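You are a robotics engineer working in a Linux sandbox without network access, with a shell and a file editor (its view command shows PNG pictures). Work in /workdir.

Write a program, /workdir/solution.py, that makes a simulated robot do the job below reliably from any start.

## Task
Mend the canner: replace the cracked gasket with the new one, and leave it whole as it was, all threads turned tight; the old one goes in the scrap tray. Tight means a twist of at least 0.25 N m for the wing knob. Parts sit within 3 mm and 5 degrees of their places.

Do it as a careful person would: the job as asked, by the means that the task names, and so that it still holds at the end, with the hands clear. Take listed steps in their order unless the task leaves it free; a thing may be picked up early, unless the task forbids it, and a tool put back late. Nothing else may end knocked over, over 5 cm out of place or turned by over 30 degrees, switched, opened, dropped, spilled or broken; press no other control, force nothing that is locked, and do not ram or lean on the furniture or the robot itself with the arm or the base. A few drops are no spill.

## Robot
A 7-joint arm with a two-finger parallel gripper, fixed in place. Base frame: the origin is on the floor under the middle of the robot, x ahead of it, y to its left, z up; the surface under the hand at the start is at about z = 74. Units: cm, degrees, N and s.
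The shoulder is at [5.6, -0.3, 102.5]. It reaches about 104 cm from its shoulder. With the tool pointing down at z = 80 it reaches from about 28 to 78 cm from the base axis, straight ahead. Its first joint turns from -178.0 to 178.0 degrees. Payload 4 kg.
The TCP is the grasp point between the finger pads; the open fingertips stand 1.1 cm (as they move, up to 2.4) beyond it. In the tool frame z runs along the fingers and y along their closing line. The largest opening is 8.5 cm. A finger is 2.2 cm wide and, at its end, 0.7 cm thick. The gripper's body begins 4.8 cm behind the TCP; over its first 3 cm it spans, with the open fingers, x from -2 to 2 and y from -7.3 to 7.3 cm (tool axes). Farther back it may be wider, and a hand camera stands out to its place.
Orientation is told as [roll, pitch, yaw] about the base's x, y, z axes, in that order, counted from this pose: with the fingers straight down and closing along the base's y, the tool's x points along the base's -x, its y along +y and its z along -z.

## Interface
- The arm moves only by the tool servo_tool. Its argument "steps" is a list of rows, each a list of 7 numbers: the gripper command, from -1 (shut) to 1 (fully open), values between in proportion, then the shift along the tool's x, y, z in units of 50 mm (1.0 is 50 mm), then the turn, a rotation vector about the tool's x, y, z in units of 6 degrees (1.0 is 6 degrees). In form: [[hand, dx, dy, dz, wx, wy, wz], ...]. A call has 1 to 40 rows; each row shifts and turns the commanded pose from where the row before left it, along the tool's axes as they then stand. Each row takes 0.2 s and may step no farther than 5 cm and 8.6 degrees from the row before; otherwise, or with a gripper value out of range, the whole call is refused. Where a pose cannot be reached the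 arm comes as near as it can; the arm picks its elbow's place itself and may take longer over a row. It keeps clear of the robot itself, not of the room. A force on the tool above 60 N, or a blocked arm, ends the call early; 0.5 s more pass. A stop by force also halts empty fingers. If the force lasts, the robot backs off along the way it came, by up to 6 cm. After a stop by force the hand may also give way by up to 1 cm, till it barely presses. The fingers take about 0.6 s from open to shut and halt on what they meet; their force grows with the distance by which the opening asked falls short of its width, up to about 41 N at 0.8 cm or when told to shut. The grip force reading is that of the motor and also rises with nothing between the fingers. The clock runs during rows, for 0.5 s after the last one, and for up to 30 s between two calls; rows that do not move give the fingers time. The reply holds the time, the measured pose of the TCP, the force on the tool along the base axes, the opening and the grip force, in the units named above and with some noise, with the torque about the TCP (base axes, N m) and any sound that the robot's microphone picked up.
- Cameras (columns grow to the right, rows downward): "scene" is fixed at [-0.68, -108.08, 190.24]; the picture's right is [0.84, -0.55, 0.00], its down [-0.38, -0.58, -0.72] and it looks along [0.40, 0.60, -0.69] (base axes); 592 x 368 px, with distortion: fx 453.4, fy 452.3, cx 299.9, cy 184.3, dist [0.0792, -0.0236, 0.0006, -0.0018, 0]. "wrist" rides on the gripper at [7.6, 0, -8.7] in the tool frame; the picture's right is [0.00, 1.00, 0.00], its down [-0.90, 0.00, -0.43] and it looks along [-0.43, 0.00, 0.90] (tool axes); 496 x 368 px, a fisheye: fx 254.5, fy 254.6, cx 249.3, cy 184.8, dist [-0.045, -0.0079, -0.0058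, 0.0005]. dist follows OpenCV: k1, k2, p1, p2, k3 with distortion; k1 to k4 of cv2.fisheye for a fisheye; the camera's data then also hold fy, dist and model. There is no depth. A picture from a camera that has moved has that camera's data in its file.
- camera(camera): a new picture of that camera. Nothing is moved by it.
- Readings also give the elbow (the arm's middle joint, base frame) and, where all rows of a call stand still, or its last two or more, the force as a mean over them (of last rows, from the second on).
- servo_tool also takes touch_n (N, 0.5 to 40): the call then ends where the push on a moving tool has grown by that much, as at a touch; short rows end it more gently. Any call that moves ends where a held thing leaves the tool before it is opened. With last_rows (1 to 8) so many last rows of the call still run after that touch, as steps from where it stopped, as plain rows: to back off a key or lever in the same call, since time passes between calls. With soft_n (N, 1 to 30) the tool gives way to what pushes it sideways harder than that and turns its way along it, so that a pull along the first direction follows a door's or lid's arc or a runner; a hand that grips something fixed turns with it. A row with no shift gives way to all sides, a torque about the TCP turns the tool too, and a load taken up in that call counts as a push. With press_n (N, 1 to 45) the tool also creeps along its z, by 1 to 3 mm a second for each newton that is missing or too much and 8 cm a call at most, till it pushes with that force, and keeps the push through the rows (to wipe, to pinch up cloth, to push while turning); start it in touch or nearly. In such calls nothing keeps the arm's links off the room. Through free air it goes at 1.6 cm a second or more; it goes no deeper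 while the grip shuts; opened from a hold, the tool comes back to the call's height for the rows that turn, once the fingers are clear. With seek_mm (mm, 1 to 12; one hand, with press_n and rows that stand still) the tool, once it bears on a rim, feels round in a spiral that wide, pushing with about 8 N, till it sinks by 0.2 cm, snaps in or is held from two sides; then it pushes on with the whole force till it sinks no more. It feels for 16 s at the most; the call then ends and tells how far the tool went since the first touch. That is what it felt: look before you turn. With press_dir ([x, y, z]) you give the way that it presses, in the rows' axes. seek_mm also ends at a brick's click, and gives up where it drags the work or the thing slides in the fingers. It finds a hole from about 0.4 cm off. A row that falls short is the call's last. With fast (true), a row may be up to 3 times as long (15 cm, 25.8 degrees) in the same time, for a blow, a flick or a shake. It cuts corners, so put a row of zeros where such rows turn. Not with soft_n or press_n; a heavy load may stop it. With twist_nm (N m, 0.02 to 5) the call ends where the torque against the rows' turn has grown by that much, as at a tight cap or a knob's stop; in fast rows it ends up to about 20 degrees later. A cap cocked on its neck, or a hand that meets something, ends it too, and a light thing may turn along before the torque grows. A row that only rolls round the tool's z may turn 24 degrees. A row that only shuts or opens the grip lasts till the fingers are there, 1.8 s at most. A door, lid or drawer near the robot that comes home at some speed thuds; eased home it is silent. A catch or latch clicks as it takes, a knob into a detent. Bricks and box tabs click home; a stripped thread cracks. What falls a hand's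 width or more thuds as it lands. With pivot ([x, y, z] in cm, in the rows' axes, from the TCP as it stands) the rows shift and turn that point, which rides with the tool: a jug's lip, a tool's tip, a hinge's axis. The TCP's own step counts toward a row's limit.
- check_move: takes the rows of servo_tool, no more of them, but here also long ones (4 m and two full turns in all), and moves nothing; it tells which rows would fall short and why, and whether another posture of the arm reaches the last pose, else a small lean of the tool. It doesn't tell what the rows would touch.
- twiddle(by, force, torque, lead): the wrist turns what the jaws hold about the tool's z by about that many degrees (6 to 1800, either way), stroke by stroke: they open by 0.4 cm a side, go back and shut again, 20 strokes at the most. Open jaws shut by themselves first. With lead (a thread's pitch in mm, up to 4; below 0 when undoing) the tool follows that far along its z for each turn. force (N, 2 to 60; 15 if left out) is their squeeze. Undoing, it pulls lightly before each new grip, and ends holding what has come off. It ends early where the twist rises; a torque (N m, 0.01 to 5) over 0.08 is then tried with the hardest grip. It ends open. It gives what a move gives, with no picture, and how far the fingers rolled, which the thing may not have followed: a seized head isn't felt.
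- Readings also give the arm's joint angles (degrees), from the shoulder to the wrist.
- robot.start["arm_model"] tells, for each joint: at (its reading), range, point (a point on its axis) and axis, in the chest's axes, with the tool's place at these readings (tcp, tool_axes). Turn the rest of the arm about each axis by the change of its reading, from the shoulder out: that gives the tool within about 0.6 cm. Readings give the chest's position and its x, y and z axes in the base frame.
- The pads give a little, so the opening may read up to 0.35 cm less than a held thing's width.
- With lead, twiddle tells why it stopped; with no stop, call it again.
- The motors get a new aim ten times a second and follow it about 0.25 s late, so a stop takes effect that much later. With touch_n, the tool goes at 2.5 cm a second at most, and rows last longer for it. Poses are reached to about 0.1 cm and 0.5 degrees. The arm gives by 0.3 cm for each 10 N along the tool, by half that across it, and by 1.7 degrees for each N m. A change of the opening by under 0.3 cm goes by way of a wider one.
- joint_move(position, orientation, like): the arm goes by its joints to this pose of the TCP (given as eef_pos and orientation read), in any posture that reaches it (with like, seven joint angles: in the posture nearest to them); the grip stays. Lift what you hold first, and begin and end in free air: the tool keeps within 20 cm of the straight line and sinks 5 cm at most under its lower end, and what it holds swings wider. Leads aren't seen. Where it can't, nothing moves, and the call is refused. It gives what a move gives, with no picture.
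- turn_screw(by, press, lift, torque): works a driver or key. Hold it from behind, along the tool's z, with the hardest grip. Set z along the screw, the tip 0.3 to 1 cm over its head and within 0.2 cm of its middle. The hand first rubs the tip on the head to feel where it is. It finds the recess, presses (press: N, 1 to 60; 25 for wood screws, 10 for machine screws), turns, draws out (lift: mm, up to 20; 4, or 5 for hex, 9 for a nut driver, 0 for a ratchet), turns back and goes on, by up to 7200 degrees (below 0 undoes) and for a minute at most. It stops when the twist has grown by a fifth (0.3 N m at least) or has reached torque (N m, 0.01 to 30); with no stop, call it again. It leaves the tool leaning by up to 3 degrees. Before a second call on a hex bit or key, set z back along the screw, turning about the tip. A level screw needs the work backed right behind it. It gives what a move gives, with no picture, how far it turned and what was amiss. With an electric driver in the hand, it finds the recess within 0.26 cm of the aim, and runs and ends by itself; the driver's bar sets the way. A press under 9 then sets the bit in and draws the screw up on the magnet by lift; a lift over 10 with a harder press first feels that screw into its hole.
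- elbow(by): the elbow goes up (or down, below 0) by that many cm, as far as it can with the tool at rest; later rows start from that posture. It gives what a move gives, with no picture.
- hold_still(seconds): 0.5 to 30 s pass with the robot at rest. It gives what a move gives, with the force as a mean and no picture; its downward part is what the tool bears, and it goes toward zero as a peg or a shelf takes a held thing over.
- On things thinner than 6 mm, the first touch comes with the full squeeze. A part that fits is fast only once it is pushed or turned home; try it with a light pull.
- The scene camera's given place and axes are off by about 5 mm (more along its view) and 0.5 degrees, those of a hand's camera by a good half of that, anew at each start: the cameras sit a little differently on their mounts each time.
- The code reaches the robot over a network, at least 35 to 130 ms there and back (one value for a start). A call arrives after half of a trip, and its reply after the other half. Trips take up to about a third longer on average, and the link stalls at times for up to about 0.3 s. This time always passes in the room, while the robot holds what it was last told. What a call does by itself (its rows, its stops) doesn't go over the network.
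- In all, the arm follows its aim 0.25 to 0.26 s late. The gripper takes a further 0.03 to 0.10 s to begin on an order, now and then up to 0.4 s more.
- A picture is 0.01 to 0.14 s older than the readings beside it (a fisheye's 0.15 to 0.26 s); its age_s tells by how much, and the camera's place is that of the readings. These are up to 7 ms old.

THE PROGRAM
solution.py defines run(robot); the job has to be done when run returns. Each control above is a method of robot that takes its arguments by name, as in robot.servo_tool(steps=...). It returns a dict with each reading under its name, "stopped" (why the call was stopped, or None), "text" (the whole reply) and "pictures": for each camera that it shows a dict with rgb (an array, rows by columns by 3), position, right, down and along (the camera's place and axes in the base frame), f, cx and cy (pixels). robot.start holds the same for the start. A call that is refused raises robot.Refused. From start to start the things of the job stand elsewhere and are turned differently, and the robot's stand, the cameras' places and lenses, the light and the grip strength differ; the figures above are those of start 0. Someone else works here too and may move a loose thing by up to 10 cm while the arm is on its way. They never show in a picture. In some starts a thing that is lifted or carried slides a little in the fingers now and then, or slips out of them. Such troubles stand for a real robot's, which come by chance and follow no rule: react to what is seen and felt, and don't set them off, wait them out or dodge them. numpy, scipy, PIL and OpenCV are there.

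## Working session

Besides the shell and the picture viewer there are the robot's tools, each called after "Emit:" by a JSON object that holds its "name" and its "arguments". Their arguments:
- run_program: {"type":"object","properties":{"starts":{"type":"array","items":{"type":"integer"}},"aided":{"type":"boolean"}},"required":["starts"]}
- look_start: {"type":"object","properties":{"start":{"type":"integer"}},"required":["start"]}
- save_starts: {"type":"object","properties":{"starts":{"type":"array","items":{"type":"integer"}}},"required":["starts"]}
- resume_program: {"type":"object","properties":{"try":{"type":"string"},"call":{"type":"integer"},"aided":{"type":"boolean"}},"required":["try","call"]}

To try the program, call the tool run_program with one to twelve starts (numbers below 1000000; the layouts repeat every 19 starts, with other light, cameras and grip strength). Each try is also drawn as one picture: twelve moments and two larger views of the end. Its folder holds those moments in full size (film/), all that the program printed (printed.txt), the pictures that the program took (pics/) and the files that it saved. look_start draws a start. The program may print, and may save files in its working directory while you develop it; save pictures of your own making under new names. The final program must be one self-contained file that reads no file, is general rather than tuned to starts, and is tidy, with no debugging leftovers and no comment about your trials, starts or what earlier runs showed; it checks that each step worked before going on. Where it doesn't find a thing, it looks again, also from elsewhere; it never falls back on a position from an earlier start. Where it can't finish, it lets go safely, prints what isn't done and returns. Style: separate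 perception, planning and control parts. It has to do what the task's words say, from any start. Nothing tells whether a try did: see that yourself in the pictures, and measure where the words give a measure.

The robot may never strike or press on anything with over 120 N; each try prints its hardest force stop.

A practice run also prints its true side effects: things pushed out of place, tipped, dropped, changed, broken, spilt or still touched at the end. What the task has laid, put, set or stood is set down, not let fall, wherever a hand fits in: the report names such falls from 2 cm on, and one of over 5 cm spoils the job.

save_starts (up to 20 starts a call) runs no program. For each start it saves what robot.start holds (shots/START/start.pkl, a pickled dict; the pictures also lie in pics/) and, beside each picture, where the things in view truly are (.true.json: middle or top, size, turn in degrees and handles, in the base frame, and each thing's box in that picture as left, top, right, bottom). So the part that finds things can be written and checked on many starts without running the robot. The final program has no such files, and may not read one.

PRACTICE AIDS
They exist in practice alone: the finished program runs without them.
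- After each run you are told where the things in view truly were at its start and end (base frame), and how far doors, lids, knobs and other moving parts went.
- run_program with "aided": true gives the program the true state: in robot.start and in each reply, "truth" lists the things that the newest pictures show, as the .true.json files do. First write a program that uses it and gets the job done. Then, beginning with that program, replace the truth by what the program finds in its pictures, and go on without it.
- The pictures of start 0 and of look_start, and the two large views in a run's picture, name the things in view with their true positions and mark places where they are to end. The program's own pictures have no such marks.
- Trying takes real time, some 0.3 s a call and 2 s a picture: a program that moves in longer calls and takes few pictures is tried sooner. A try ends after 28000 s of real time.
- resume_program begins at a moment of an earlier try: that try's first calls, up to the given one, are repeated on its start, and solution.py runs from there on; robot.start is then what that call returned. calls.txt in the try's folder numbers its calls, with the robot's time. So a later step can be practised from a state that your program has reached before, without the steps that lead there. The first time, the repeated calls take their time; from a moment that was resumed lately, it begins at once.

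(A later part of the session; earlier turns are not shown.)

View /workdir/tmp/a.png

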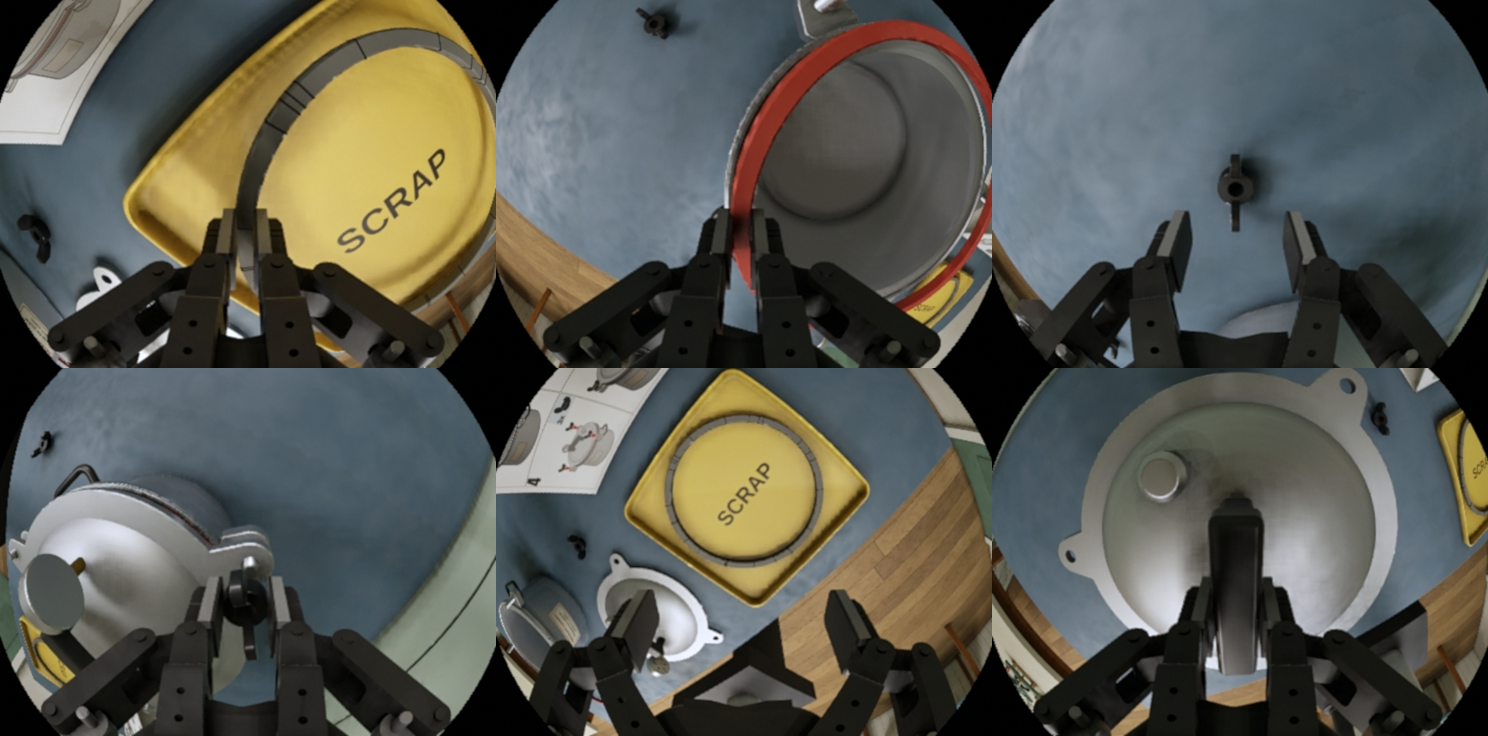

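```bash
cd /workdir && wc -l src/*.py && cat src/a_common.py src/b_view.py src/c_fit.py
```

```text
  146 src/a_common.py
  125 src/b_view.py
  123 src/c_fit.py
  245 src/d_things.py
  297 src/e_plan.py
  161 src/f_arm.py
  216 src/g_bench.py
   98 src/h_knobs.py
  249 src/i_job.py
 1660 total
"""Replaces the cracked gasket of a pressure canner.

The canner is drawn within reach by its handle, the three wing knobs are run off,
the lid is set aside and the gaskets are exchanged. Then it is all put together
again, tightened by feel, and the canner is slid back to where it stood.

Lengths are in cm and angles in degrees. A pose is [x, y, z, yaw, lean_x, lean_y]
in the base frame: a turn about z, followed by a lean given as a rotation vector.
"""
import copy
import itertools
from collections import namedtuple
from contextlib import contextmanager, suppress
from functools import partial

import cv2
import numpy as np
from scipy.spatial.transform import Rotation

# =============================================================================
# Dimensions and geometry
# =============================================================================

TABLE = 74.0

RIM_HEIGHT = 13.5           # the pot's rim above the table
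POT_RADIUS = 11.8
STUD_CIRCLE = 13.4
STUD_ANGLES = (90, 210, 330)  # counted from the lid's handle
STUD_HEIGHT = 3.1           # above the rim

RING_INNER, RING_OUTER, RING_HEIGHT = 10.3, 11.3, 1.2
RING_RADIUS = (RING_INNER + RING_OUTER) / 2

FLANGE_RADIUS, FLANGE_HEIGHT = 11.8, 0.9
HANDLE_HEIGHT = 8.5

HUB_RADIUS, HUB_HEIGHT = 1.2, 1.2
WING_REACH, KNOB_HEIGHT = 2.5, 2.8
PITCH = 0.15

TRAY_HALF, TRAY_FLOOR, TRAY_HEIGHT = 13.5, 0.4, 2.2

RIM = TABLE + RIM_HEIGHT
LID_SEAT = RIM + RING_HEIGHT
KNOB_SEAT = LID_SEAT + FLANGE_HEIGHT
STUD_TOP = RIM + STUD_HEIGHT

# Height of the TCP over a thing's foot when the thing is taken.
LID_GRIP, RING_GRIP, KNOB_GRIP = 7.05, 2.7, 2.75

UP = np.array([0.0, 0.0, 1.0])
TOOL_DOWN = np.diag([-1.0, 1.0, -1.0])


class Trouble(Exception):
    """A step of the job can't be brought to its end."""


class FellShort(Trouble):
    """The arm hasn't reached a pose."""


class Dropped(Exception):
    """What was held has left the fingers."""


def attempts(count, failure):
    """Counts the tries at something, and gives up after the last."""
    yield from range(count)
    raise Trouble(failure)


def wrap(angle, period=360):
    return (angle + period / 2) % period - period / 2


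def heading(angle):
    """Level unit vectors at the given angles."""
    a = np.radians(angle)
    return np.stack([np.cos(a), np.sin(a), np.zeros_like(a)], -1)


def bearing(vector):
    return np.degrees(np.arctan2(vector[..., 1], vector[..., 0]))


def gap(a, b):
    """Level distance between points or poses."""
    return np.linalg.norm(np.asarray(a)[..., :2] - np.asarray(b)[..., :2], axis=-1)


def pose_at(place, z, yaw=0.0):
    return np.array([place[0], place[1], z, yaw, 0.0, 0.0])


def raised(pose, dz):
    return pose + np.array([0, 0, dz, 0, 0, 0])


def turned(pose, angle):
    return pose + np.array([0, 0, 0, angle, 0, 0])


def rotation(vector):
    return cv2.Rodrigues(np.radians(np.asarray(vector, float)))[0]


def axes_of(pose):
    return rotation([pose[4], pose[5], 0]) @ rotation([0, 0, pose[3]])


def pose_of(position, axes, yaw_near):
    yaw = np.degrees(np.arctan2(axes[1, 0] - axes[0, 1], axes[0, 0] + axes[1, 1]))
    lean = Rotation.from_matrix(axes @ rotation([0, 0, -yaw])).as_rotvec(degrees=True)
    return np.array([*position, yaw_near + wrap(yaw - yaw_near), lean[0], lean[1]])


def placed(pose, points):
    """Points of a thing's own frame, in the base frame."""
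    return np.asarray(points, float) @ axes_of(pose).T + pose[:3]


def carried(thing, hand_before, hand_after):
    """The pose of a thing that has moved along with the hand."""
    turn = axes_of(hand_after) @ axes_of(hand_before).T
    position = hand_after[:3] + turn @ (thing[:3] - hand_before[:3])
    return pose_of(position, turn @ axes_of(thing), thing[3] + hand_after[3] - hand_before[3])


def studs_of(canner):
    return [canner[:3] + STUD_CIRCLE * heading(canner[3] + a) for a in STUD_ANGLES]


def box(xs, ys, zs):
    return np.array(list(itertools.product(xs, ys, zs)), float)


def circle(radius, z, count):
    return radius * heading(np.arange(count) * 360 / count) + z * UP


def fingertip_depth(opening):
    """How far the fingertips stand beyond the TCP."""
    return 2.37 - 1.27 * (opening / 8.5) ** 2


# =============================================================================
# Perception: pictures
# =============================================================================

def ramp(value, low, high):
    return np.clip((value - low) / (high - low), 0, 1).astype(np.float32)


def finger_shapes(opening):
    """Convex pieces, in the tool frame, that enclose the gripper."""
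    half, tip = opening / 2, fingertip_depth(opening)
    shapes = [box((-3, 3), (-4, 4), (-9, -5.5))]
    for side in (-1, 1):
        pad = box((-1.3, 1.3), (half - 0.1, half + 1.0), (tip + 0.2, tip - 4))
        joint = box((-1.6, 1.6), (half - 0.1, half + 2.9), (tip - 3.9, tip - 5.5))
        root = box((-2.1, 2.1), (0.6, half / 2 + 5.8), (-6.5,))
        shapes += [np.vstack(parts) * [1, side, 1] for parts in ((pad, joint[joint[:, 1] < half]), (joint, root))]
    return shapes


class Optics:
    """What is learnt about the hand camera in the course of a run."""

    def __init__(self):
        self.mount = np.zeros(6)                # shift and turn from the nominal place
        self.gains = np.ones(3, np.float32)     # white balance

    def balance(self, views):
        """Sets the white balance so that the table top, the commonest colour, has a standard hue."""
        spots = box(np.arange(30, 60), np.arange(-30, 30), (TABLE,))
        colours = np.vstack([v.sample(v.raw, spots)[v.shows(spots)] for v in views]) + 6
        hue = np.log(colours[:, [0, 2]] / colours[:, [1]])
        typical = np.median(hue, axis=0)
        typical = np.median(hue[np.abs(hue - typical).max(axis=1) < 0.12], axis=0)
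        red, blue = np.exp(np.array([-0.15, 0.10]) - typical)
        self.gains = np.array([red, 1, blue], np.float32)


class View:
    """One picture of the hand camera, with the means to relate it to the base frame."""

    def __init__(self, picture, optics, hand, opening):
        self.optics, self.hand, self.opening = optics, hand, opening
        self.raw = np.asarray(picture["rgb"], np.float32)
        self.nominal_place = np.array(picture["position"], float)
        axes = np.array([picture["right"], picture["down"], picture["along"]], float)
        self.nominal_axes = Rotation.from_matrix(axes).as_matrix()
        self.focal = np.array([picture["f"], picture.get("fy", picture["f"])])
        self.centre = np.array([picture["cx"], picture["cy"]])
        self.distortion = np.array(picture["dist"], float)[:4]
        self.clear = self._clear_pixels()
        self._maps = {}

    @property
    def place(self):
        return self.nominal_place + self.optics.mount[:3] @ self.nominal_axes

    def project(self, points, mount=None):
        mount = self.optics.mount if mount is None else mount
        q = ((points - self.nominal_place) @ self.nominal_axes.T - mount[:3]) @ rotation(mount[3:])
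        off_axis = np.hypot(q[..., 0], q[..., 1]) + 1e-9
        angle = np.minimum(np.arctan2(off_axis, q[..., 2]), 1.4)
        bent = angle * np.polyval([*self.distortion[::-1], 1], angle ** 2)
        return q[..., :2] * (bent / off_axis)[..., None] * self.focal + self.centre

    def silhouette(self, shapes, corner=(0, 0), size=None, zoom=1):
        """Mask of convex shapes, given in the base frame, within a window of the picture."""
        mask = np.zeros(size or self.raw.shape[:2], np.uint8)
        for shape in shapes:
            pixels = np.round((self.project(shape) - corner) * zoom * 16).astype(np.int32)
            cv2.fillConvexPoly(mask, cv2.convexHull(pixels), 1, shift=4)
        return mask

    def _clear_pixels(self):
        """The pixels that show the room rather than the gripper or the lens's dark corners."""
        rows, columns = np.indices(self.raw.shape[:2])
        lit = np.hypot(columns - self.centre[0], rows - self.centre[1]) < 0.97 * self.focal[0]
        lit[:2] = lit[-2:] = lit[:, :2] = lit[:, -2:] = False
        fingers = self.silhouette([placed(self.hand, s @ TOOL_DOWN) for s in finger_shapes(self.opening)])
        return (lit & (cv2.dilate(fingers, np.ones((7, 7), np.uint8)) == 0)).astype(np.float32)

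    @staticmethod
    def read(image, pixels):
        grid = pixels.astype(np.float32).reshape(-1, pixels.shape[-2], 2)
        values = cv2.remap(image, grid, None, cv2.INTER_LINEAR)
        return values.reshape(pixels.shape[:-1] + image.shape[2:])

    def sample(self, image, points):
        return self.read(image, self.project(points))

    def shows(self, points):
        return self.sample(self.clear, points) > 0.99

    def map(self, name):
        """The balanced colours, or how well each pixel fits a class of colour (0 to 1)."""
        if not self._maps:
            rgb = self.raw * self.optics.gains
            soft = cv2.GaussianBlur(rgb, (0, 0), 0.8)
            r, g, b = np.log(soft + 6).transpose(2, 0, 1)
            light = soft.mean(axis=2)
            usual = np.clip(np.median(light[self.clear > 0]), 70, 130)
            dark = ramp(light / usual, 0.62, 0.38)
            red = ramp(r - g, 0.12, 0.45) * ramp(g - b, 0.42, 0.27)
            yellow = ramp(g - b, 0.35, 0.65) * ramp(r - g, 0.36, 0.26)
            blue = ramp(b - r, 0.06, 0.16) * ramp(light / usual, 0.2, 0.3)
            grey = (1 - blue) * ramp(r - b, 0.45, 0.25)
            self._maps = dict(rgb=rgb, dark=dark, red=red, yellow=yellow, blue=blue, grey=grey,
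                              metal=grey * (1 - dark), pale=g + 1.5 * np.abs(b - r),
                              knob=np.maximum(grey * ramp(light / usual, 1.0, 0.75), ramp(light / usual, 0.42, 0.3)))
        return self._maps[name]


def grid_of(x_range, y_range, cell):
    """The points of a level raster, indexed [x, y]."""
    return np.stack(np.meshgrid(np.arange(*x_range, cell), np.arange(*y_range, cell), 0.0, indexing="ij"), -1)[:, :, 0]


def top_view(views, name, grid, z):
    """A colour class as it lies in a level plane, from -1 to 1, and 0 where no view shows it."""
    points = grid + z * UP
    seen = np.array([v.sample(v.clear, points) for v in views])
    values = np.array([v.sample(v.map(name), points) for v in views])
    return ((2 * values - 1) * seen).sum(axis=0) / np.maximum(seen.sum(axis=0), 1)


# =============================================================================
# Perception: finding things by their pattern and fitting their outlines
# =============================================================================

# Points of a thing, all at one height, where a colour class is expected (or isn't, if weight < 0).
Patch = namedtuple("Patch", "name points weight")
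# Points of a thing's upper edge, their outward normals, and the height of the wall below them.
Outline = namedtuple("Outline", "points normals wall")
Fit = namedtuple("Fit", "pose support spread")


def search(views, pattern, z, centre, reach, yaws=(0,), cell=0.4, taken=()):
    """The best pose for a pattern within reach of a centre, and its score (at most 1).

    taken lists discs (x, y, radius) in which it isn't sought.
    """
    half = int(max(gap(p.points, (0, 0)).max() for p in pattern) / cell) + 2
    span = reach + half * cell
    grid = grid_of((centre[0] - span, centre[0] + span), (centre[1] - span, centre[1] + span), cell)
    layers = [top_view(views, p.name, grid, z + p.points[0, 2]) for p in pattern]
    places = grid[half:-half, half:-half]
    allowed = np.all([gap(places, centre) <= reach] + [gap(places, disc) > disc[2] for disc in taken], axis=0)
    best = (-2.0, None)
    for yaw in yaws:
        score = 0
        for patch, layer in zip(pattern, layers):
            cells = np.round(placed(pose_at((0, 0), 0, yaw), patch.points)[:, :2] / cell).astype(int) + half
            kernel = np.zeros((2 * half + 1, 2 * half + 1), np.float32)
            np.add.at(kernel, tuple(cells.T), patch.weight / len(cells))
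            score = score + cv2.matchTemplate(layer, kernel, cv2.TM_CCORR)
        score = np.where(allowed, score / sum(abs(p.weight) for p in pattern), -1)
        peak = np.unravel_index(score.argmax(), score.shape)
        if score[peak] > best[0]:
            best = (score[peak], pose_at(places[peak], z, yaw))
    return best[1], best[0]


def steps_along(profiles, width=3):
    """Means just before and just after each sample of the profiles."""
    total = np.cumsum(profiles, axis=1)
    means = (total[:, width:] - total[:, :-width]) / width
    return means[:, :-width], means[:, width:]


def metal_edge(view, pixels):
    """Strength of a step from bare metal to anything else."""
    inner, outer = steps_along(view.read(view.map("rgb"), pixels))
    light = inner.mean(axis=-1)
    change = outer - inner
    step = np.hypot(change.mean(axis=-1), 1.5 * (change[..., 2] - change[..., 0]))
    neutral = ramp(np.abs(np.log((inner[..., 2] + 6) / (inner[..., 0] + 6))), 0.24, 0.14)
    before, after = steps_along(view.read(view.map("metal"), pixels), 3)
    return step / (light + 40) * neutral * ramp(light, 35, 60) * (0.25 + ramp(before - after, 0, 0.3))


def class_edge(name):
    """Strength of a step out of a colour class."""
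    def strength(view, pixels):
        inner, outer = steps_along(view.read(cv2.GaussianBlur(view.map(name), (0, 0), 1.0), pixels))
        return inner - outer
    return strength


def match_edges(view, outline, pose, reach, edge):
    """Looks across the outline for edges. Returns model points, found pixels and directions."""
    world = placed(pose, outline.points)
    normals = outline.normals @ axes_of(pose).T
    sight = view.place - world
    wall_shows = (sight * normals).sum(axis=1) > 0.03 * sight[:, 2]
    points = outline.points - np.outer(wall_shows, UP) * (outline.wall or 0)
    world = placed(pose, points)
    pixels = view.project(world)
    along = view.project(world + 0.05 * np.cross(normals, UP)) - pixels
    across = np.stack([along[:, 1], -along[:, 0]], -1) / np.linalg.norm(along, axis=1)[:, None]
    scale = ((view.project(world + 0.05 * normals) - pixels) * across).sum(axis=1) / 0.05
    across *= np.sign(scale)[:, None]
    limit = np.clip(np.abs(scale) * reach, 1.5, 20)
    offsets = np.arange(-np.ceil(limit.max()) - 2, np.ceil(limit.max()) + 2.1, 0.5)
    lines = pixels[:, None] + offsets[:, None] * across[:, None]
    sideways = across[:, None, ::-1] * [1, -1]
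    strength = np.mean([edge(view, lines + s * sideways) for s in (-1, 0, 1)], axis=0)
    shifts = offsets[3:-3] + 0.25
    usable = (view.read(view.clear, lines)[:, 3:-3] > 0.99) & (np.abs(shifts) <= limit[:, None])
    strength = np.where(usable, strength * np.exp(-0.3 * (shifts / limit[:, None]) ** 2), 0)
    peak = np.clip(strength.argmax(axis=1), 1, len(shifts) - 2)
    left, top, right = (strength[np.arange(len(peak)), peak + k] for k in (-1, 0, 1))
    shift = shifts[peak] + np.clip(0.25 * (right - left) / np.maximum(2 * top - left - right, 1e-6), -0.5, 0.5)
    sought = view.shows(world) & (~wall_shows | (outline.wall is not None))
    found = sought & (top > 0.04) & (left > 0) & (right > 0)
    return points[found], (pixels + shift[:, None] * across)[found], across[found], sought.sum()


def fit_outline(views, outline, edge, guess, doubt, reaches=(0.9, 0.5, 0.25), mount_doubt=np.zeros(6)):
    """Fits a pose to the edges in the views. doubt is how far each figure of the guess may be off.

    With mount_doubt the camera's mount is fitted as well, and updated.
    """
    optics = views[0].optics
    prior = np.concatenate([guess, optics.mount])
    scale = np.concatenate([doubt, mount_doubt])
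    free = np.flatnonzero(scale)
    state = prior.copy()
    for reach in reaches:
        matches = [match_edges(v, outline, state[:6], reach, edge) for v in views]

        def errors(x):
            return np.concatenate([((v.project(placed(x[:6], points), x[6:]) - pixels) * across).sum(axis=1)
                                   for v, (points, pixels, across, _) in zip(views, matches)])

        for tolerance in np.array([10, 5, 3, 3, 3]) * max(reach, 0.2):
            error = errors(state)
            slopes = np.stack([(errors(state + 1e-3 * np.eye(12)[i]) - error) / 1e-3 for i in free], -1)
            weight = 1 / (1 + (error / tolerance) ** 2) ** 2
            normal = slopes.T @ (slopes * weight[:, None]) + np.diag(scale[free] ** -2.0)
            pull = slopes.T @ (weight * error) + (state - prior)[free] / scale[free] ** 2
            state[free] -= np.linalg.solve(normal, pull)
        optics.mount = state[6:].copy()
    spread = np.zeros(12)
    spread[free] = np.sqrt(np.diag(np.linalg.inv(normal)))
    support = (np.abs(errors(state)) < 1.2).sum() / max(sum(m[3] for m in matches), 30)
    return Fit(state[:6], support, spread[:6])
```

```bash
cd /workdir && cat src/d_things.py src/e_plan.py
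```

```text
# =============================================================================
# Perception: what the things of the job look like
# =============================================================================

def about_studs(points):
    """The same points at each stud; x counts outward from the stud."""
    points = np.asarray(points, float) + [STUD_CIRCLE, 0, 0]
    return np.vstack([placed(pose_at((0, 0), 0, a), points) for a in STUD_ANGLES])


def between_lugs(points, margin):
    distance = np.min([np.abs(wrap(bearing(points) - a)) for a in STUD_ANGLES], axis=0)
    return points[distance > margin]


def lug_outline(radius, taper, z):
    """Points and normals of three tapered, round-ended lugs."""
    normals = heading(np.linspace(taper - 90, 90 - taper, 15))
    points = radius * normals
    for side, length in itertools.product((-1, 1), (0.3, 0.6, 0.9, 1.2, 1.5)):
        normal = heading(side * (90 - taper))
        points = np.vstack([points, radius * normal + length * heading(side * (180 - taper))])
        normals = np.vstack([normals, normal])
    return about_studs(points + z * UP), about_studs(normals) - about_studs(0 * normals)


def lid_outline():
    rim = between_lugs(circle(FLANGE_RADIUS, FLANGE_HEIGHT, 120), 13)
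    points, normals = lug_outline(1.5, 15.0, FLANGE_HEIGHT)
    return Outline(np.vstack([rim, points]), np.vstack([heading(bearing(rim)), normals]), None)


def lugged_pattern(radius, z):
    beside_lugs = [(0, 2.9, z), (0, -2.9, z), (2.3, 0, z), (1.6, 1.9, z), (1.6, -1.9, z)]
    return [Patch("blue", circle(radius - 0.7, z, 60), -1.0),
            Patch("blue", between_lugs(circle(radius + 1.0, z, 60), 16), 1.0),
            Patch("blue", about_studs(circle(0.9, z, 8)), -0.7),
            Patch("blue", about_studs(beside_lugs), 0.4)]


def ring_pattern(name):
    return [Patch(name, circle(RING_RADIUS + offset, 0.7 * RING_HEIGHT, 90), weight)
            for offset, weight in ((0, 1.0), (1.7, -0.5), (-1.7, -0.5))]


def square(half, z, count):
    """Points along the sides of a square, short of its corners, and their outward normals."""
    side = box((half,), np.linspace(-0.8, 0.8, count) * half, (z,))
    turns = [pose_at((0, 0), 0, a) for a in (0, 90, 180, 270)]
    return np.vstack([placed(t, side) for t in turns]), np.repeat(heading([t[3] for t in turns]), count, axis=0)


def knob_shapes():
    """The hub and the two wings."""
    hub = np.vstack([circle(HUB_RADIUS, z, 16) for z in (0, HUB_HEIGHT)])
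    profile = np.vstack([circle(0.9, 0, 12)[:, :2] + [WING_REACH - 0.9, KNOB_HEIGHT - 0.9], [0.8, HUB_HEIGHT]])
    wing = np.array([(x, y, z) for x, z in profile for y in (-0.27, 0.27)])
    return [hub, wing, wing * [-1, 1, 1]]


LID_OUTLINE = lid_outline()
POT_OUTLINE = Outline(*lug_outline(1.37, 17.7, 0.0), None)
RING_OUTLINE = Outline(np.vstack([circle(r, RING_HEIGHT, 120) for r in (RING_OUTER, RING_INNER)]),
                       np.vstack([circle(r, 0, 120) for r in (1, -1)]), RING_HEIGHT)
TRAY_OUTLINE = Outline(*square(TRAY_HALF, TRAY_HEIGHT, 20), TRAY_HEIGHT)
KNOB_SHAPES = knob_shapes()
COLOURS = {"new gasket": "red", "old gasket": "grey"}

LID_PATTERN = lugged_pattern(FLANGE_RADIUS, FLANGE_HEIGHT) + [
    Patch("dark", box(np.linspace(-4, 4, 9), (-0.5, 0.5), (HANDLE_HEIGHT,)), 0.7),
    Patch("metal", box(np.linspace(-4, 4, 9), (-5, -7), (2.0,)), 0.4)]
POT_PATTERN = lugged_pattern(POT_RADIUS, 0.0)
TRAY_PATTERN = [Patch("yellow", square(TRAY_HALF + offset, TRAY_HEIGHT / 2, 15)[0], weight)
                for offset, weight in ((-1.2, 1.0), (-7.0, 0.5), (1.4, -1.0))]
KNOB_PATTERN = [Patch("knob", np.vstack([circle(r, HUB_HEIGHT, 8) for r in (0.4, 0.8)]), 1.0),
                Patch("knob", circle(3.6, HUB_HEIGHT, 24), -1.0)]


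def slopes_of(image):
    return np.dstack([cv2.Sobel(image, cv2.CV_32F, 1, 0), cv2.Sobel(image, cv2.CV_32F, 0, 1)]) / 8


class KnobWindow:
    """The part of a view around a knob, enlarged, for comparing with a knob's silhouette."""

    def __init__(self, view, pose):
        middle = placed(pose, [0, 0, KNOB_HEIGHT / 2])
        self.view = view
        self.scale = view.focal[0] / np.linalg.norm(middle - view.place)
        self.zoom = 24 / self.scale
        self.corner = view.project(middle) - 5 * self.scale
        warp = self.zoom * np.column_stack([np.eye(2), -self.corner])
        self.clear, colour, pale = (cv2.warpAffine(image, warp, (240, 240), borderMode=cv2.BORDER_REPLICATE)
                                    for image in (view.clear, view.map("knob"), view.map("pale")))
        self.colour = colour * self.clear
        slopes = slopes_of(cv2.GaussianBlur(pale, (0, 0), 1.2))
        self.slopes = slopes * (self.clear / (np.linalg.norm(slopes, axis=2) + 0.03))[..., None]

    def match(self, pose):
        """How well a knob at this pose accounts for the colours and edges (at most 1)."""
        mask = self.view.silhouette([placed(pose, s) for s in KNOB_SHAPES], self.corner, (240, 240), self.zoom)
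        halo = cv2.dilate(mask, np.ones((13, 13), np.uint8)) > mask
        inside = mask > 0
        area = max(self.clear[inside].sum(), 0.4 * inside.sum(), 1)
        border = slopes_of(cv2.GaussianBlur(mask.astype(np.float32), (0, 0), 1.0))
        length = np.hypot(border[..., 0], border[..., 1])
        edges = -(border * self.slopes).sum() / max((length * self.clear).sum(), 0.4 * length.sum(), 1)
        return 0.3 * (self.colour[inside].sum() - self.colour[halo].sum()) / area + 0.7 * edges


def fit_knob(views, guesses, moves):
    """Takes the best of the guesses and improves it by ever smaller steps along the given moves."""
    windows = [KnobWindow(v, guesses[0]) for v in views]

    def quality(candidate):
        return np.mean([w.match(candidate) for w in windows])

    pose = max(guesses, key=quality)
    best = quality(pose)
    for scale in (1, 1, 0.5, 0.5, 0.25, 0.25, 0.12):
        for move, step in itertools.product(moves, (scale, -scale)):
            for _ in range(4):
                trial = pose + step * move
                score = quality(trial)
                if score <= best:
                    break
                pose, best = trial, score
    return pose, best


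def fit_upright_knob(views, place, doubt):
    """The pose of a knob that stands within doubt of a place, turned any way."""
    offsets = np.arange(-doubt, doubt + 0.01, 0.3)
    guesses = [pose_at(place[:2] + shift[:2], place[2], yaw)
               for shift in box(offsets, offsets, (0,)) for yaw in range(0, 180, 10)]
    return fit_knob(views, guesses, np.diag([0.2, 0.2, 0, 5, 0, 0])[[0, 1, 3]])


# =============================================================================
# Perception: where the things are. Each finder returns a pose, or None.
# =============================================================================

def search_levels(views, pattern, near, reach, levels, yaws=(0,)):
    cell = 0.4 if reach < 20 else 0.6
    return max((search(views, pattern, z, near, reach, yaws, cell) for z in levels), key=lambda found: found[1])


def find_lid(views, near, reach, levels=(LID_SEAT, TABLE)):
    guess, score = search_levels(views, LID_PATTERN, near, reach, levels, near[3] + np.arange(-180, 180, 5))
    if score < 0.42:
        return None
    fit = fit_outline(views, LID_OUTLINE, metal_edge, guess, (1, 1, 0, 4, 0, 0), (0.9, 0.6, 0.4, 0.25))
    return fit.pose if fit.support > 0.25 else None


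def find_open_pot(views, near, reach):
    guess, score = search_levels(views, POT_PATTERN, near, reach, (RIM,), near[3] + np.arange(-56, 57, 4))
    if score < 0.45:
        return None
    fit = fit_outline(views, POT_OUTLINE, metal_edge, guess, (1, 1, 0, 4, 0, 0), (0.8, 0.5, 0.3, 0.2))
    return fit.pose if fit.support > 0.3 else None


def find_gasket(colour, views, near, reach, levels=(TABLE, RIM)):
    guess, score = search_levels(views, ring_pattern(colour), near, reach, levels)
    if score < 0.4:
        return None
    fit = fit_outline(views, RING_OUTLINE, class_edge(colour), guess, (1, 1, 0, 0, 0, 0))
    return fit.pose if fit.support > 0.25 else None


def find_old_gasket(views, near, reach):
    """Grey on grey doesn't show: a gasket that was on the pot and isn't seen elsewhere is taken to lie on it."""
    pose = find_gasket(COLOURS["old gasket"], views, near, reach, (TABLE,))
    return find_open_pot(views, near, reach) if pose is None and near[2] > RIM - 1 else pose


def find_tray(views, near, reach):
    guess, score = search_levels(views, TRAY_PATTERN, near, reach, (TABLE,), np.arange(0, 90, 6))
    if score < 0.45:
        return None
    fit = fit_outline(views, TRAY_OUTLINE, class_edge("yellow"), guess, (1, 1, 0, 4, 0, 0), (1.2, 0.7, 0.4))
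    return fit.pose if fit.support > 0.25 else guess


def find_loose_knob(views, near, reach, taken=()):
    taken = list(taken)
    for _ in range(4):
        guess, score = search(views, KNOB_PATTERN, TABLE, near, reach, cell=0.25, taken=taken)
        if score < 0.45:
            return None
        nearest = min((v for v in views if v.shows(guess[None, :3])[0]), key=lambda v: gap(v.place, guess), default=views[0])
        pose, match = fit_upright_knob([nearest], guess, 0.6)
        if match > 0.45:
            return pose
        taken.append((guess[0], guess[1], 2.0))
    return None


def find_knob_on_stud(view, stud):
    pose, match = fit_upright_knob([view], stud, 0.3)
    return pose if match > 0.4 else None


def find_held(name, view, expected):
    """The pose of the thing in the fingers."""
    if name.endswith("knob"):
        along_pads, about_z = np.concatenate([axes_of(view.hand)[:, 0], np.zeros(3)]), np.eye(6)[3]
        square_on = turned(expected, wrap(view.hand[3] - expected[3], 180))
        guesses = [square_on + shift * along_pads + skew * about_z
                   for shift in np.arange(-0.9, 1.0, 0.15) for skew in range(-24, 25, 8)]
        pose, match = fit_knob([view], guesses, [0.15 * along_pads, 4 * about_z])
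        return turned(pose, expected[3] - pose[3]) if match > 0.4 else None
    if name == "lid":
        fit = fit_outline([view], LID_OUTLINE, metal_edge, expected, (0.5, 0.5, 0.2, 1, 1, 1), (0.9, 0.6, 0.4, 0.25))
    else:
        fit = fit_outline([view], RING_OUTLINE, class_edge(COLOURS[name]), expected, (0.5, 0.5, 0.2, 0, 2, 2))
    return fit.pose if fit.support > 0.3 else None


def calibrate_camera(views, lid):
    """Fits the camera's mount to views of the lid from several sides. Returns the lid's pose."""
    return fit_outline(views, LID_OUTLINE, metal_edge, lid, (1, 1, 0, 4, 0, 0), (0.9, 0.7, 0.5, 0.3, 0.2, 0.2),
                       np.array([0.3, 0.3, 0.3, 0.4, 0.4, 0.4])).pose


def bare_table(views, grid, canner, flat_things):
    """Which points of a 1 cm grid are table top with nothing on it but the things of the job.

    flat_things lists the discs (x, y, radius) that the gasket and the tray cover.
    """
    points = grid + TABLE * UP
    body = placed(canner, np.vstack([circle(r, z, 24) for r, z in ((12.5, -RIM_HEIGHT), (16, -4), (16, 5), (9, 10))]))
    shown = np.array([v.sample(v.clear, points) > 0.5 for v in views])
    blue = np.array([v.sample(v.map("blue"), points) > 0.4 for v in views])
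    hidden = np.array([v.sample(v.silhouette([body]), points) > 0 for v in views])
    bare = (shown & blue).any(axis=0) | (shown.any(axis=0) & (hidden | ~shown).all(axis=0))
    for x, y, radius in flat_things:
        bare |= gap(grid, (x, y)) < radius + 1.5
    bare = cv2.morphologyEx(bare.astype(np.uint8), cv2.MORPH_CLOSE, np.ones((3, 3), np.uint8))
    bare = cv2.morphologyEx(bare, cv2.MORPH_OPEN, np.ones((7, 7), np.uint8))
    _, parts, sizes, _ = cv2.connectedComponentsWithStats(bare, connectivity=4)
    return parts == 1 + sizes[1:, cv2.CC_STAT_AREA].argmax()


# =============================================================================
# Planning: reach, free room, places and ways
# =============================================================================

SHOULDER = np.array([5.8, 0.0, 102.5])
ARM_REACH, WRIST_HEIGHT, NEAREST = 72.0, 30.0, 29.0
TALL = TABLE + 28       # what stands on the table and isn't part of the job may be this high
HIGH = TALL + 10        # from here up the empty hand may swing freely

# Things as sets of upright discs: x, y, radius, bottom and top in the thing's own frame.
LUG_PLACES = about_studs([[0, 0, 0]])[:, :2]
LID_DISCS = np.array([[0, 0, FLANGE_RADIUS, 0, 1], [0, 0, 9.5, 0, 4], [0, 0, 8.3, 0, HANDLE_HEIGHT]]
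                     + [[x, y, 1.8, 0, 1] for x, y in LUG_PLACES])
POT_DISCS = np.array([[0, 0, POT_RADIUS, -RIM_HEIGHT, RING_HEIGHT]]
                     + [[x, y, 2.5, -2, 5] for x, y in LUG_PLACES]
                     + [[x, y, 2.6, -5, 0] for x, y, _ in box((-12, 12), (-2, 2), (0,))])
RING_DISCS = np.array([[0, 0, RING_OUTER, 0, RING_HEIGHT]])
KNOB_DISCS = np.array([[0, 0, WING_REACH, 0, KNOB_HEIGHT]])
TRAY_DISCS = np.array([[x, y, 3.2, 0, TRAY_HEIGHT] for x, y, _ in box(*[np.linspace(-10.8, 10.8, 5)] * 2, (0,))])
HAND_DISCS = np.array([[0, 0, 3.0, -2.4, 60], [0, 0, 5.2, 2.0, 60], [0, 5.3, 2.6, 4.5, 60],
                       [0, -5.3, 2.6, 4.5, 60], [-7.8, 0, 4.0, 6.5, 60]])
DISCS = dict(pot=POT_DISCS, lid=LID_DISCS, gasket=RING_DISCS, knob=KNOB_DISCS, tray=TRAY_DISCS, hand=HAND_DISCS)


def azimuth(place):
    return bearing(np.asarray(place)[..., :2] - SHOULDER[:2])


def facing(place, yaw, period=180, middle=180):
    """The equivalent yaw that is nearest to middle, counted from the arm's direction.

    At 180 the wrist joint is in the middle of its range and the camera on the far side of the hand.
    """
    wanted = azimuth(place) + middle
    return wanted + wrap(yaw - wanted, period)


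def overreach(pose):
    return np.linalg.norm(placed(pose, WRIST_HEIGHT * UP) - SHOULDER) - ARM_REACH


def in_reach(pose):
    return overreach(pose) <= 0 and gap(pose, SHOULDER) >= NEAREST


def leaning_out(pose):
    """The pose with the fingers leaning outward just as much as the arm needs to reach it."""
    step = np.concatenate([np.zeros(4), 0.5 * heading(azimuth(pose) - 90)[:2]])
    for _ in range(60):
        if overreach(pose) <= 0:
            break
        pose = pose + step
    return pose


def discs_at(kind, poses):
    """A thing's discs in the base frame, for one upright pose or an array of them."""
    own = DISCS[kind]
    poses = np.asarray(poses)[..., None, :]
    centres = poses[..., :2] + own[:, :1] * heading(poses[..., 3])[..., :2] + own[:, 1:2] * heading(poses[..., 3] + 90)[..., :2]
    return np.concatenate([centres, np.broadcast_to(own[:, 2:3], centres.shape[:-1] + (1,)), poses[..., 2:3] + own[:, 3:]], -1)


def line(start, end, stride=2.0):
    count = int(max(np.linalg.norm((end - start)[:3]) / stride, abs(end[3] - start[3]) / 10)) + 2
    return np.linspace(start, end, count)


def kind_of(name):
    """A "new gasket" is a gasket, and a "first knob" a knob."""
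    return name.split()[-1]


def shortfall(value, wanted):
    return np.maximum(wanted - value, 0)


def excess(value, limit):
    return np.maximum(value - limit, 0)


class Scene:
    """The table top and the things on it, as they were last seen."""

    def __init__(self, grid, bare, things):
        """bare tells for each point of the 1 cm grid whether it is table with no stranger on it."""
        self.grid, self.things = grid, things
        kernel = np.ones((5, 5), np.uint8)
        hull = cv2.convexHull(cv2.findNonZero(bare.astype(np.uint8)))
        top = cv2.erode(cv2.fillConvexPoly(np.zeros(bare.shape, np.uint8), hull, 1), kernel)
        strangers = cv2.dilate(cv2.morphologyEx(top & ~bare, cv2.MORPH_OPEN, kernel), kernel) & ~bare
        self._footing, self._strangers = (cv2.distanceTransform(m.astype(np.uint8), cv2.DIST_L2, 0) - 0.5
                                          for m in (bare, 1 - strangers))

    def imagining(self, changes):
        """A copy in which things stand elsewhere, or are gone (None)."""
        other = copy.copy(self)
        other.things = {name: pose for name, pose in {**self.things, **changes}.items() if pose is not None}
        return other

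    def _read(self, layer, places):
        cells = np.round(np.asarray(places)[..., :2] - self.grid[0, 0, :2]).astype(int)
        cells = np.clip(cells, 0, np.array(layer.shape) - 1)
        return layer[cells[..., 0], cells[..., 1]]

    def footing(self, places):
        """How far the bare table extends round each place."""
        return self._read(self._footing, places)

    def to_strangers(self, places):
        return self._read(self._strangers, places)

    def room(self, kind, poses, skip=(), headroom=1.0):
        """The clearance of a thing at each of the poses from all but the skipped things."""
        own = discs_at(kind, poses)
        clear = np.where(own[..., 3] < TALL, self.to_strangers(own) - own[..., 2], 99.0)
        for name, pose in self.things.items():
            if name not in skip:
                other = discs_at(kind_of(name), pose)
                apart = gap(own[..., None, :], other) - own[..., 2:3] - other[:, 2]
                level = (own[..., 3:4] < other[:, 4] + headroom) & (own[..., 4:5] + headroom > other[:, 3])
                clear = np.minimum(clear, np.where(level, apart, 99.0).min(axis=-1))
        return clear.min(axis=-1)

    def places(self, z, yaws, distances, footing, spacing=2):
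        """Upright poses over the table, within a range of distances from the shoulder."""
        points = self.grid[::spacing, ::spacing].reshape(-1, 3)
        distance = gap(points, SHOULDER)
        points = points[(distance >= distances[0]) & (distance <= distances[1]) & (self.footing(points) > footing)]
        return np.vstack([np.column_stack([points + z * UP, np.tile([yaw, 0, 0], (len(points), 1))]) for yaw in yaws])


def cheapest(poses, cost, fits):
    """The best of the fitting poses and its cost, or None at an infinite cost."""
    if not fits.any():
        return None, np.inf
    return poses[fits][cost[fits].argmin()], cost[fits].min()


def plan_rest(scene, name, yaws, near, spacing=1):
    """A free place on the table for the lid or a gasket, and its cost."""
    kind = kind_of(name)
    poses = scene.places(TABLE, yaws, (33, 66 if kind == "lid" else 72), 11.0, spacing)
    room = np.min([scene.room(kind, raised(poses, dz), (name,)) for dz in (0, RIM_HEIGHT - 1.5)], axis=0)
    cost = (0.1 * gap(poses, near) + 0.03 * np.abs(poses[:, 3] - near[3]) + 3 * shortfall(room, 3.5)
            + 1.5 * shortfall(scene.footing(poses), 14) + excess(gap(poses, SHOULDER), 62))
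    return cheapest(poses, cost, room > 1.0)


def plan_lid_rest(scene, spacing=1):
    pot = scene.things["pot"]
    return plan_rest(scene, "lid", pot[3] + np.array([0, -30, 30, 60]), pot, spacing)


def plan_knob_rest(scene, name, near):
    """A free place on the table for a knob, with its wings turned so that the hand fits in."""
    poses = scene.places(TABLE, (0, 45, 90, 135), (31, 66), 4.5)
    poses[:, 3] = facing(poses, poses[:, 3])
    room = np.minimum(scene.room("knob", poses, (name,)), scene.room("hand", raised(poses, KNOB_GRIP), (name,)))
    cost = 0.15 * gap(poses, near) + 2 * shortfall(room, 4.5) + shortfall(scene.footing(poses), 10)
    return cheapest(poses, cost, room > 1.0)[0]


def plan_slide(scene, goal):
    """Poses along which the canner can be slid to the goal, or None."""
    start, own = scene.things["pot"], ("pot", "lid")
    needed = min(1.5, scene.room("pot", np.array([start, goal]), own).min() - 0.4)
    offsets = np.arange(-12, 13, 4)
    for detour in sorted(box(offsets, offsets, (0,)), key=np.linalg.norm):
        via = (start + goal) / 2 + np.concatenate([detour, np.zeros(3)])
        poses = np.vstack([line(start, via), line(via, goal)])
        if (gap(via, SHOULDER) <= max(gap(start, SHOULDER), gap(goal, SHOULDER))
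                and scene.footing(poses).min() > 9 and scene.room("pot", poses, own).min() >= needed):
            return [via, goal]
    return None


def plan_work_place(scene):
    """A pose of the canner at which the hand can turn all three knobs and that leaves room for the lid."""
    home = scene.things["pot"]
    poses = scene.places(RIM, home[3] + np.arange(-60, 61, 20), (38, 60), 13.5)
    studs = discs_at("pot", poses)[:, 1:4]
    farthest, nearest = gap(studs, SHOULDER).max(axis=1), gap(studs, SHOULDER).min(axis=1)
    room, sweep = scene.room("pot", poses, ("pot", "lid")), scene.to_strangers(studs).min(axis=1)
    cost = (0.3 * gap(poses, home) + 0.08 * np.abs(poses[:, 3] - home[3]) + 2 * excess(farthest, 63.5)
            + 2 * shortfall(room, 3) + shortfall(sweep, 14) + shortfall(nearest, 35))
    open_ = (farthest < 66.5) & (nearest > 31) & (room > 1.2) & (sweep > 12)
    best, best_cost = None, np.inf
    while open_.any() and cost[open_].min() < best_cost:
        pose, own_cost = cheapest(poses, cost, open_)
        open_ &= (gap(poses, pose) > 2.1) | (np.abs(poses[:, 3] - pose[3]) > 21)
        total = own_cost + plan_lid_rest(scene.imagining({"pot": pose}), spacing=2)[1]
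        if total < best_cost and plan_slide(scene, pose):
            best, best_cost = pose, total
    return best


def plan_gasket_rest(scene):
    """A place for the new gasket that leaves a work place for the canner, or None."""
    name = "new gasket"
    work = plan_work_place(scene.imagining({name: None}))
    if work is None:
        return None
    lid = plan_lid_rest(scene.imagining({name: None, "pot": work}))[0]
    reserved = {"work pot": work, "passing pot": (work + scene.things["pot"]) / 2, "resting lid": lid}
    return plan_rest(scene.imagining(reserved), name, (0,), scene.things[name])[0]


def ring_grips(scene, name, ring):
    """The ways of holding a gasket at a pose across its cord, as poses of the hand, and their costs."""
    angles, sides = box(np.arange(0, 360, 10), (90, -90), (0,)).T[:2]
    places = placed(ring, RING_RADIUS * heading(angles - ring[3])) + RING_GRIP * UP
    hands = np.column_stack([places, facing(places, angles + sides, 360), 0 * angles, 0 * angles])
    under = [other for other in ("pot", "tray") if gap(scene.things[other], ring) < 6]
    room = scene.room("hand", hands, [name, *under], headroom=0)
    if "pot" in under:
        room = np.minimum(room, np.min([gap(hands, stud) for stud in studs_of(scene.things["pot"])], axis=0) - 5)
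    if "tray" in under:
        room = np.minimum(room, 1.5 + np.abs(wrap(angles - scene.things["tray"][3], 90)) / 20)
    wrist, distance = np.abs(hands[:, 3] - azimuth(hands) - 180), gap(hands, SHOULDER)
    possible = np.array([in_reach(raised(hand, 3)) for hand in hands]) & (wrist < 125) & (room > 0.3)
    cost = (0.02 * wrist + 0.1 * excess(wrist, 80) + 2 * shortfall(room, 3)
            + 0.5 * shortfall(distance, 34) + 0.5 * excess(distance, 60))
    return hands, np.where(possible, cost, np.inf)


def plan_gasket_move(scene, name, goal):
    """The hand's pose for taking a gasket, and the gasket's pose when it is laid down at the goal."""
    ring = scene.things[name]
    (takes, take_cost), (puts, put_cost) = ring_grips(scene, name, ring), ring_grips(scene, name, goal)
    turn = puts[:, 3] - takes[:, 3:4]
    same_side = np.indices(turn.shape).sum(axis=0) % 2 == 0
    cost = np.where(same_side, take_cost[:, None] + put_cost + 0.01 * np.abs(turn), np.inf)
    if np.isinf(cost.min()):
        raise Trouble(f"the hand can't get at the {name}")
    take, put = np.unravel_index(cost.argmin(), cost.shape)
    return takes[take], pose_at(goal, goal[2], ring[3] + turn[take, put])


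def plan_escape(scene, name, pose):
    """The least level shift that takes a lifted thing out from under the pot's lugs and handles."""
    shifts = np.array(sorted(box(np.arange(-8, 9), np.arange(-8, 9), (0,)), key=np.linalg.norm))
    shifts = np.hstack([shifts, np.zeros_like(shifts)])
    room = np.min([scene.room(kind_of(name), raised(pose, z - pose[2]) + shifts, (name,), headroom=0.5)
                   for z in (pose[2], RIM - 1.5)], axis=0)
    return shifts[np.argmax(np.minimum(room, 1.5))]


def plan_knob_grip(scene, name, knob):
    """The hand's pose for taking a loose knob by its hub."""
    hands = np.array([pose_at(knob, knob[2] + KNOB_GRIP, facing(knob, knob[3] + half + skew, 360))
                      for half in (0, 180) for skew in (0, -20, 20)])
    wrist = np.abs(hands[:, 3] - azimuth(knob) - 180)
    room = scene.room("hand", hands, (name,), headroom=0)
    cost = 0.01 * wrist + 0.2 * np.abs(wrap(hands[:, 3] - knob[3], 180)) + 8 * shortfall(room, 1.0)
    return hands[np.where(wrist < 140, cost, np.inf).argmin()]


def plan_handle_grip(lids):
    """The hand's poses for taking the lid's handle through a series of poses, with the wrist at ease."""
    hands = raised(np.array(lids), LID_GRIP)
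    options = [turned(hands, facing(hands[0], hands[0, 3] + half, 360) - hands[0, 3]) for half in (0, 180)]
    return min(options, key=lambda poses: np.abs(poses[:, 3] - azimuth(poses) - 180).max())


def plan_viewpoint(scene, place, z):
    """A pose of the hand over a place, at least so high, from which it can look with any yaw."""
    outward = max(NEAREST + 2 - gap(place, SHOULDER), 0) - excess(gap(place, SHOULDER), 70)
    for height in np.arange(z, max(z + 1, HIGH), 1.5):
        pose = pose_at(place[:3] + outward * heading(azimuth(place)), height, azimuth(place) + 180)
        if scene.room("hand", np.array([turned(pose, a) for a in (-90, 0, 90)]), headroom=2.0).min() > 1.0:
            break
    return pose


def plan_way(scene, start, end, load=None):
    """Poses that take the hand, and a load (name, pose at the start), over or round all things.

    The way goes up, across and down. Both ends are taken to be clear above.
    """
    skip = () if load is None else (load[0],)
    sideways = np.concatenate([heading(bearing(end - start) + 90), np.zeros(3)])
    lowest = max(start[2], end[2])
    options = itertools.product(np.arange(lowest, max(lowest + 1, TALL + 12), 2.0), (0, -5, 5, -10, 10, -16, 16))
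    for z, detour in sorted(options, key=lambda option: option[0] + 0.4 * abs(option[1])):
        first, last = raised(start, z - start[2]), raised(end, z - end[2])
        via = (first + last) / 2 + detour * sideways
        hands = np.vstack([line(first, via), line(via, last)])
        room = scene.room("hand", hands, skip, headroom=2.0).min()
        if load is not None:
            loads = np.array([carried(load[1], start, hand) for hand in hands])
            room = min(room, scene.room(kind_of(load[0]), loads, skip, headroom=2.0).min())
        if room > 1.5 and gap(hands, SHOULDER).min() >= min(NEAREST, gap(start, SHOULDER), gap(end, SHOULDER)) - 0.1:
            return [first, via, last, end] if detour else [first, last, end]
    raise Trouble("there is no free way for the hand")
```

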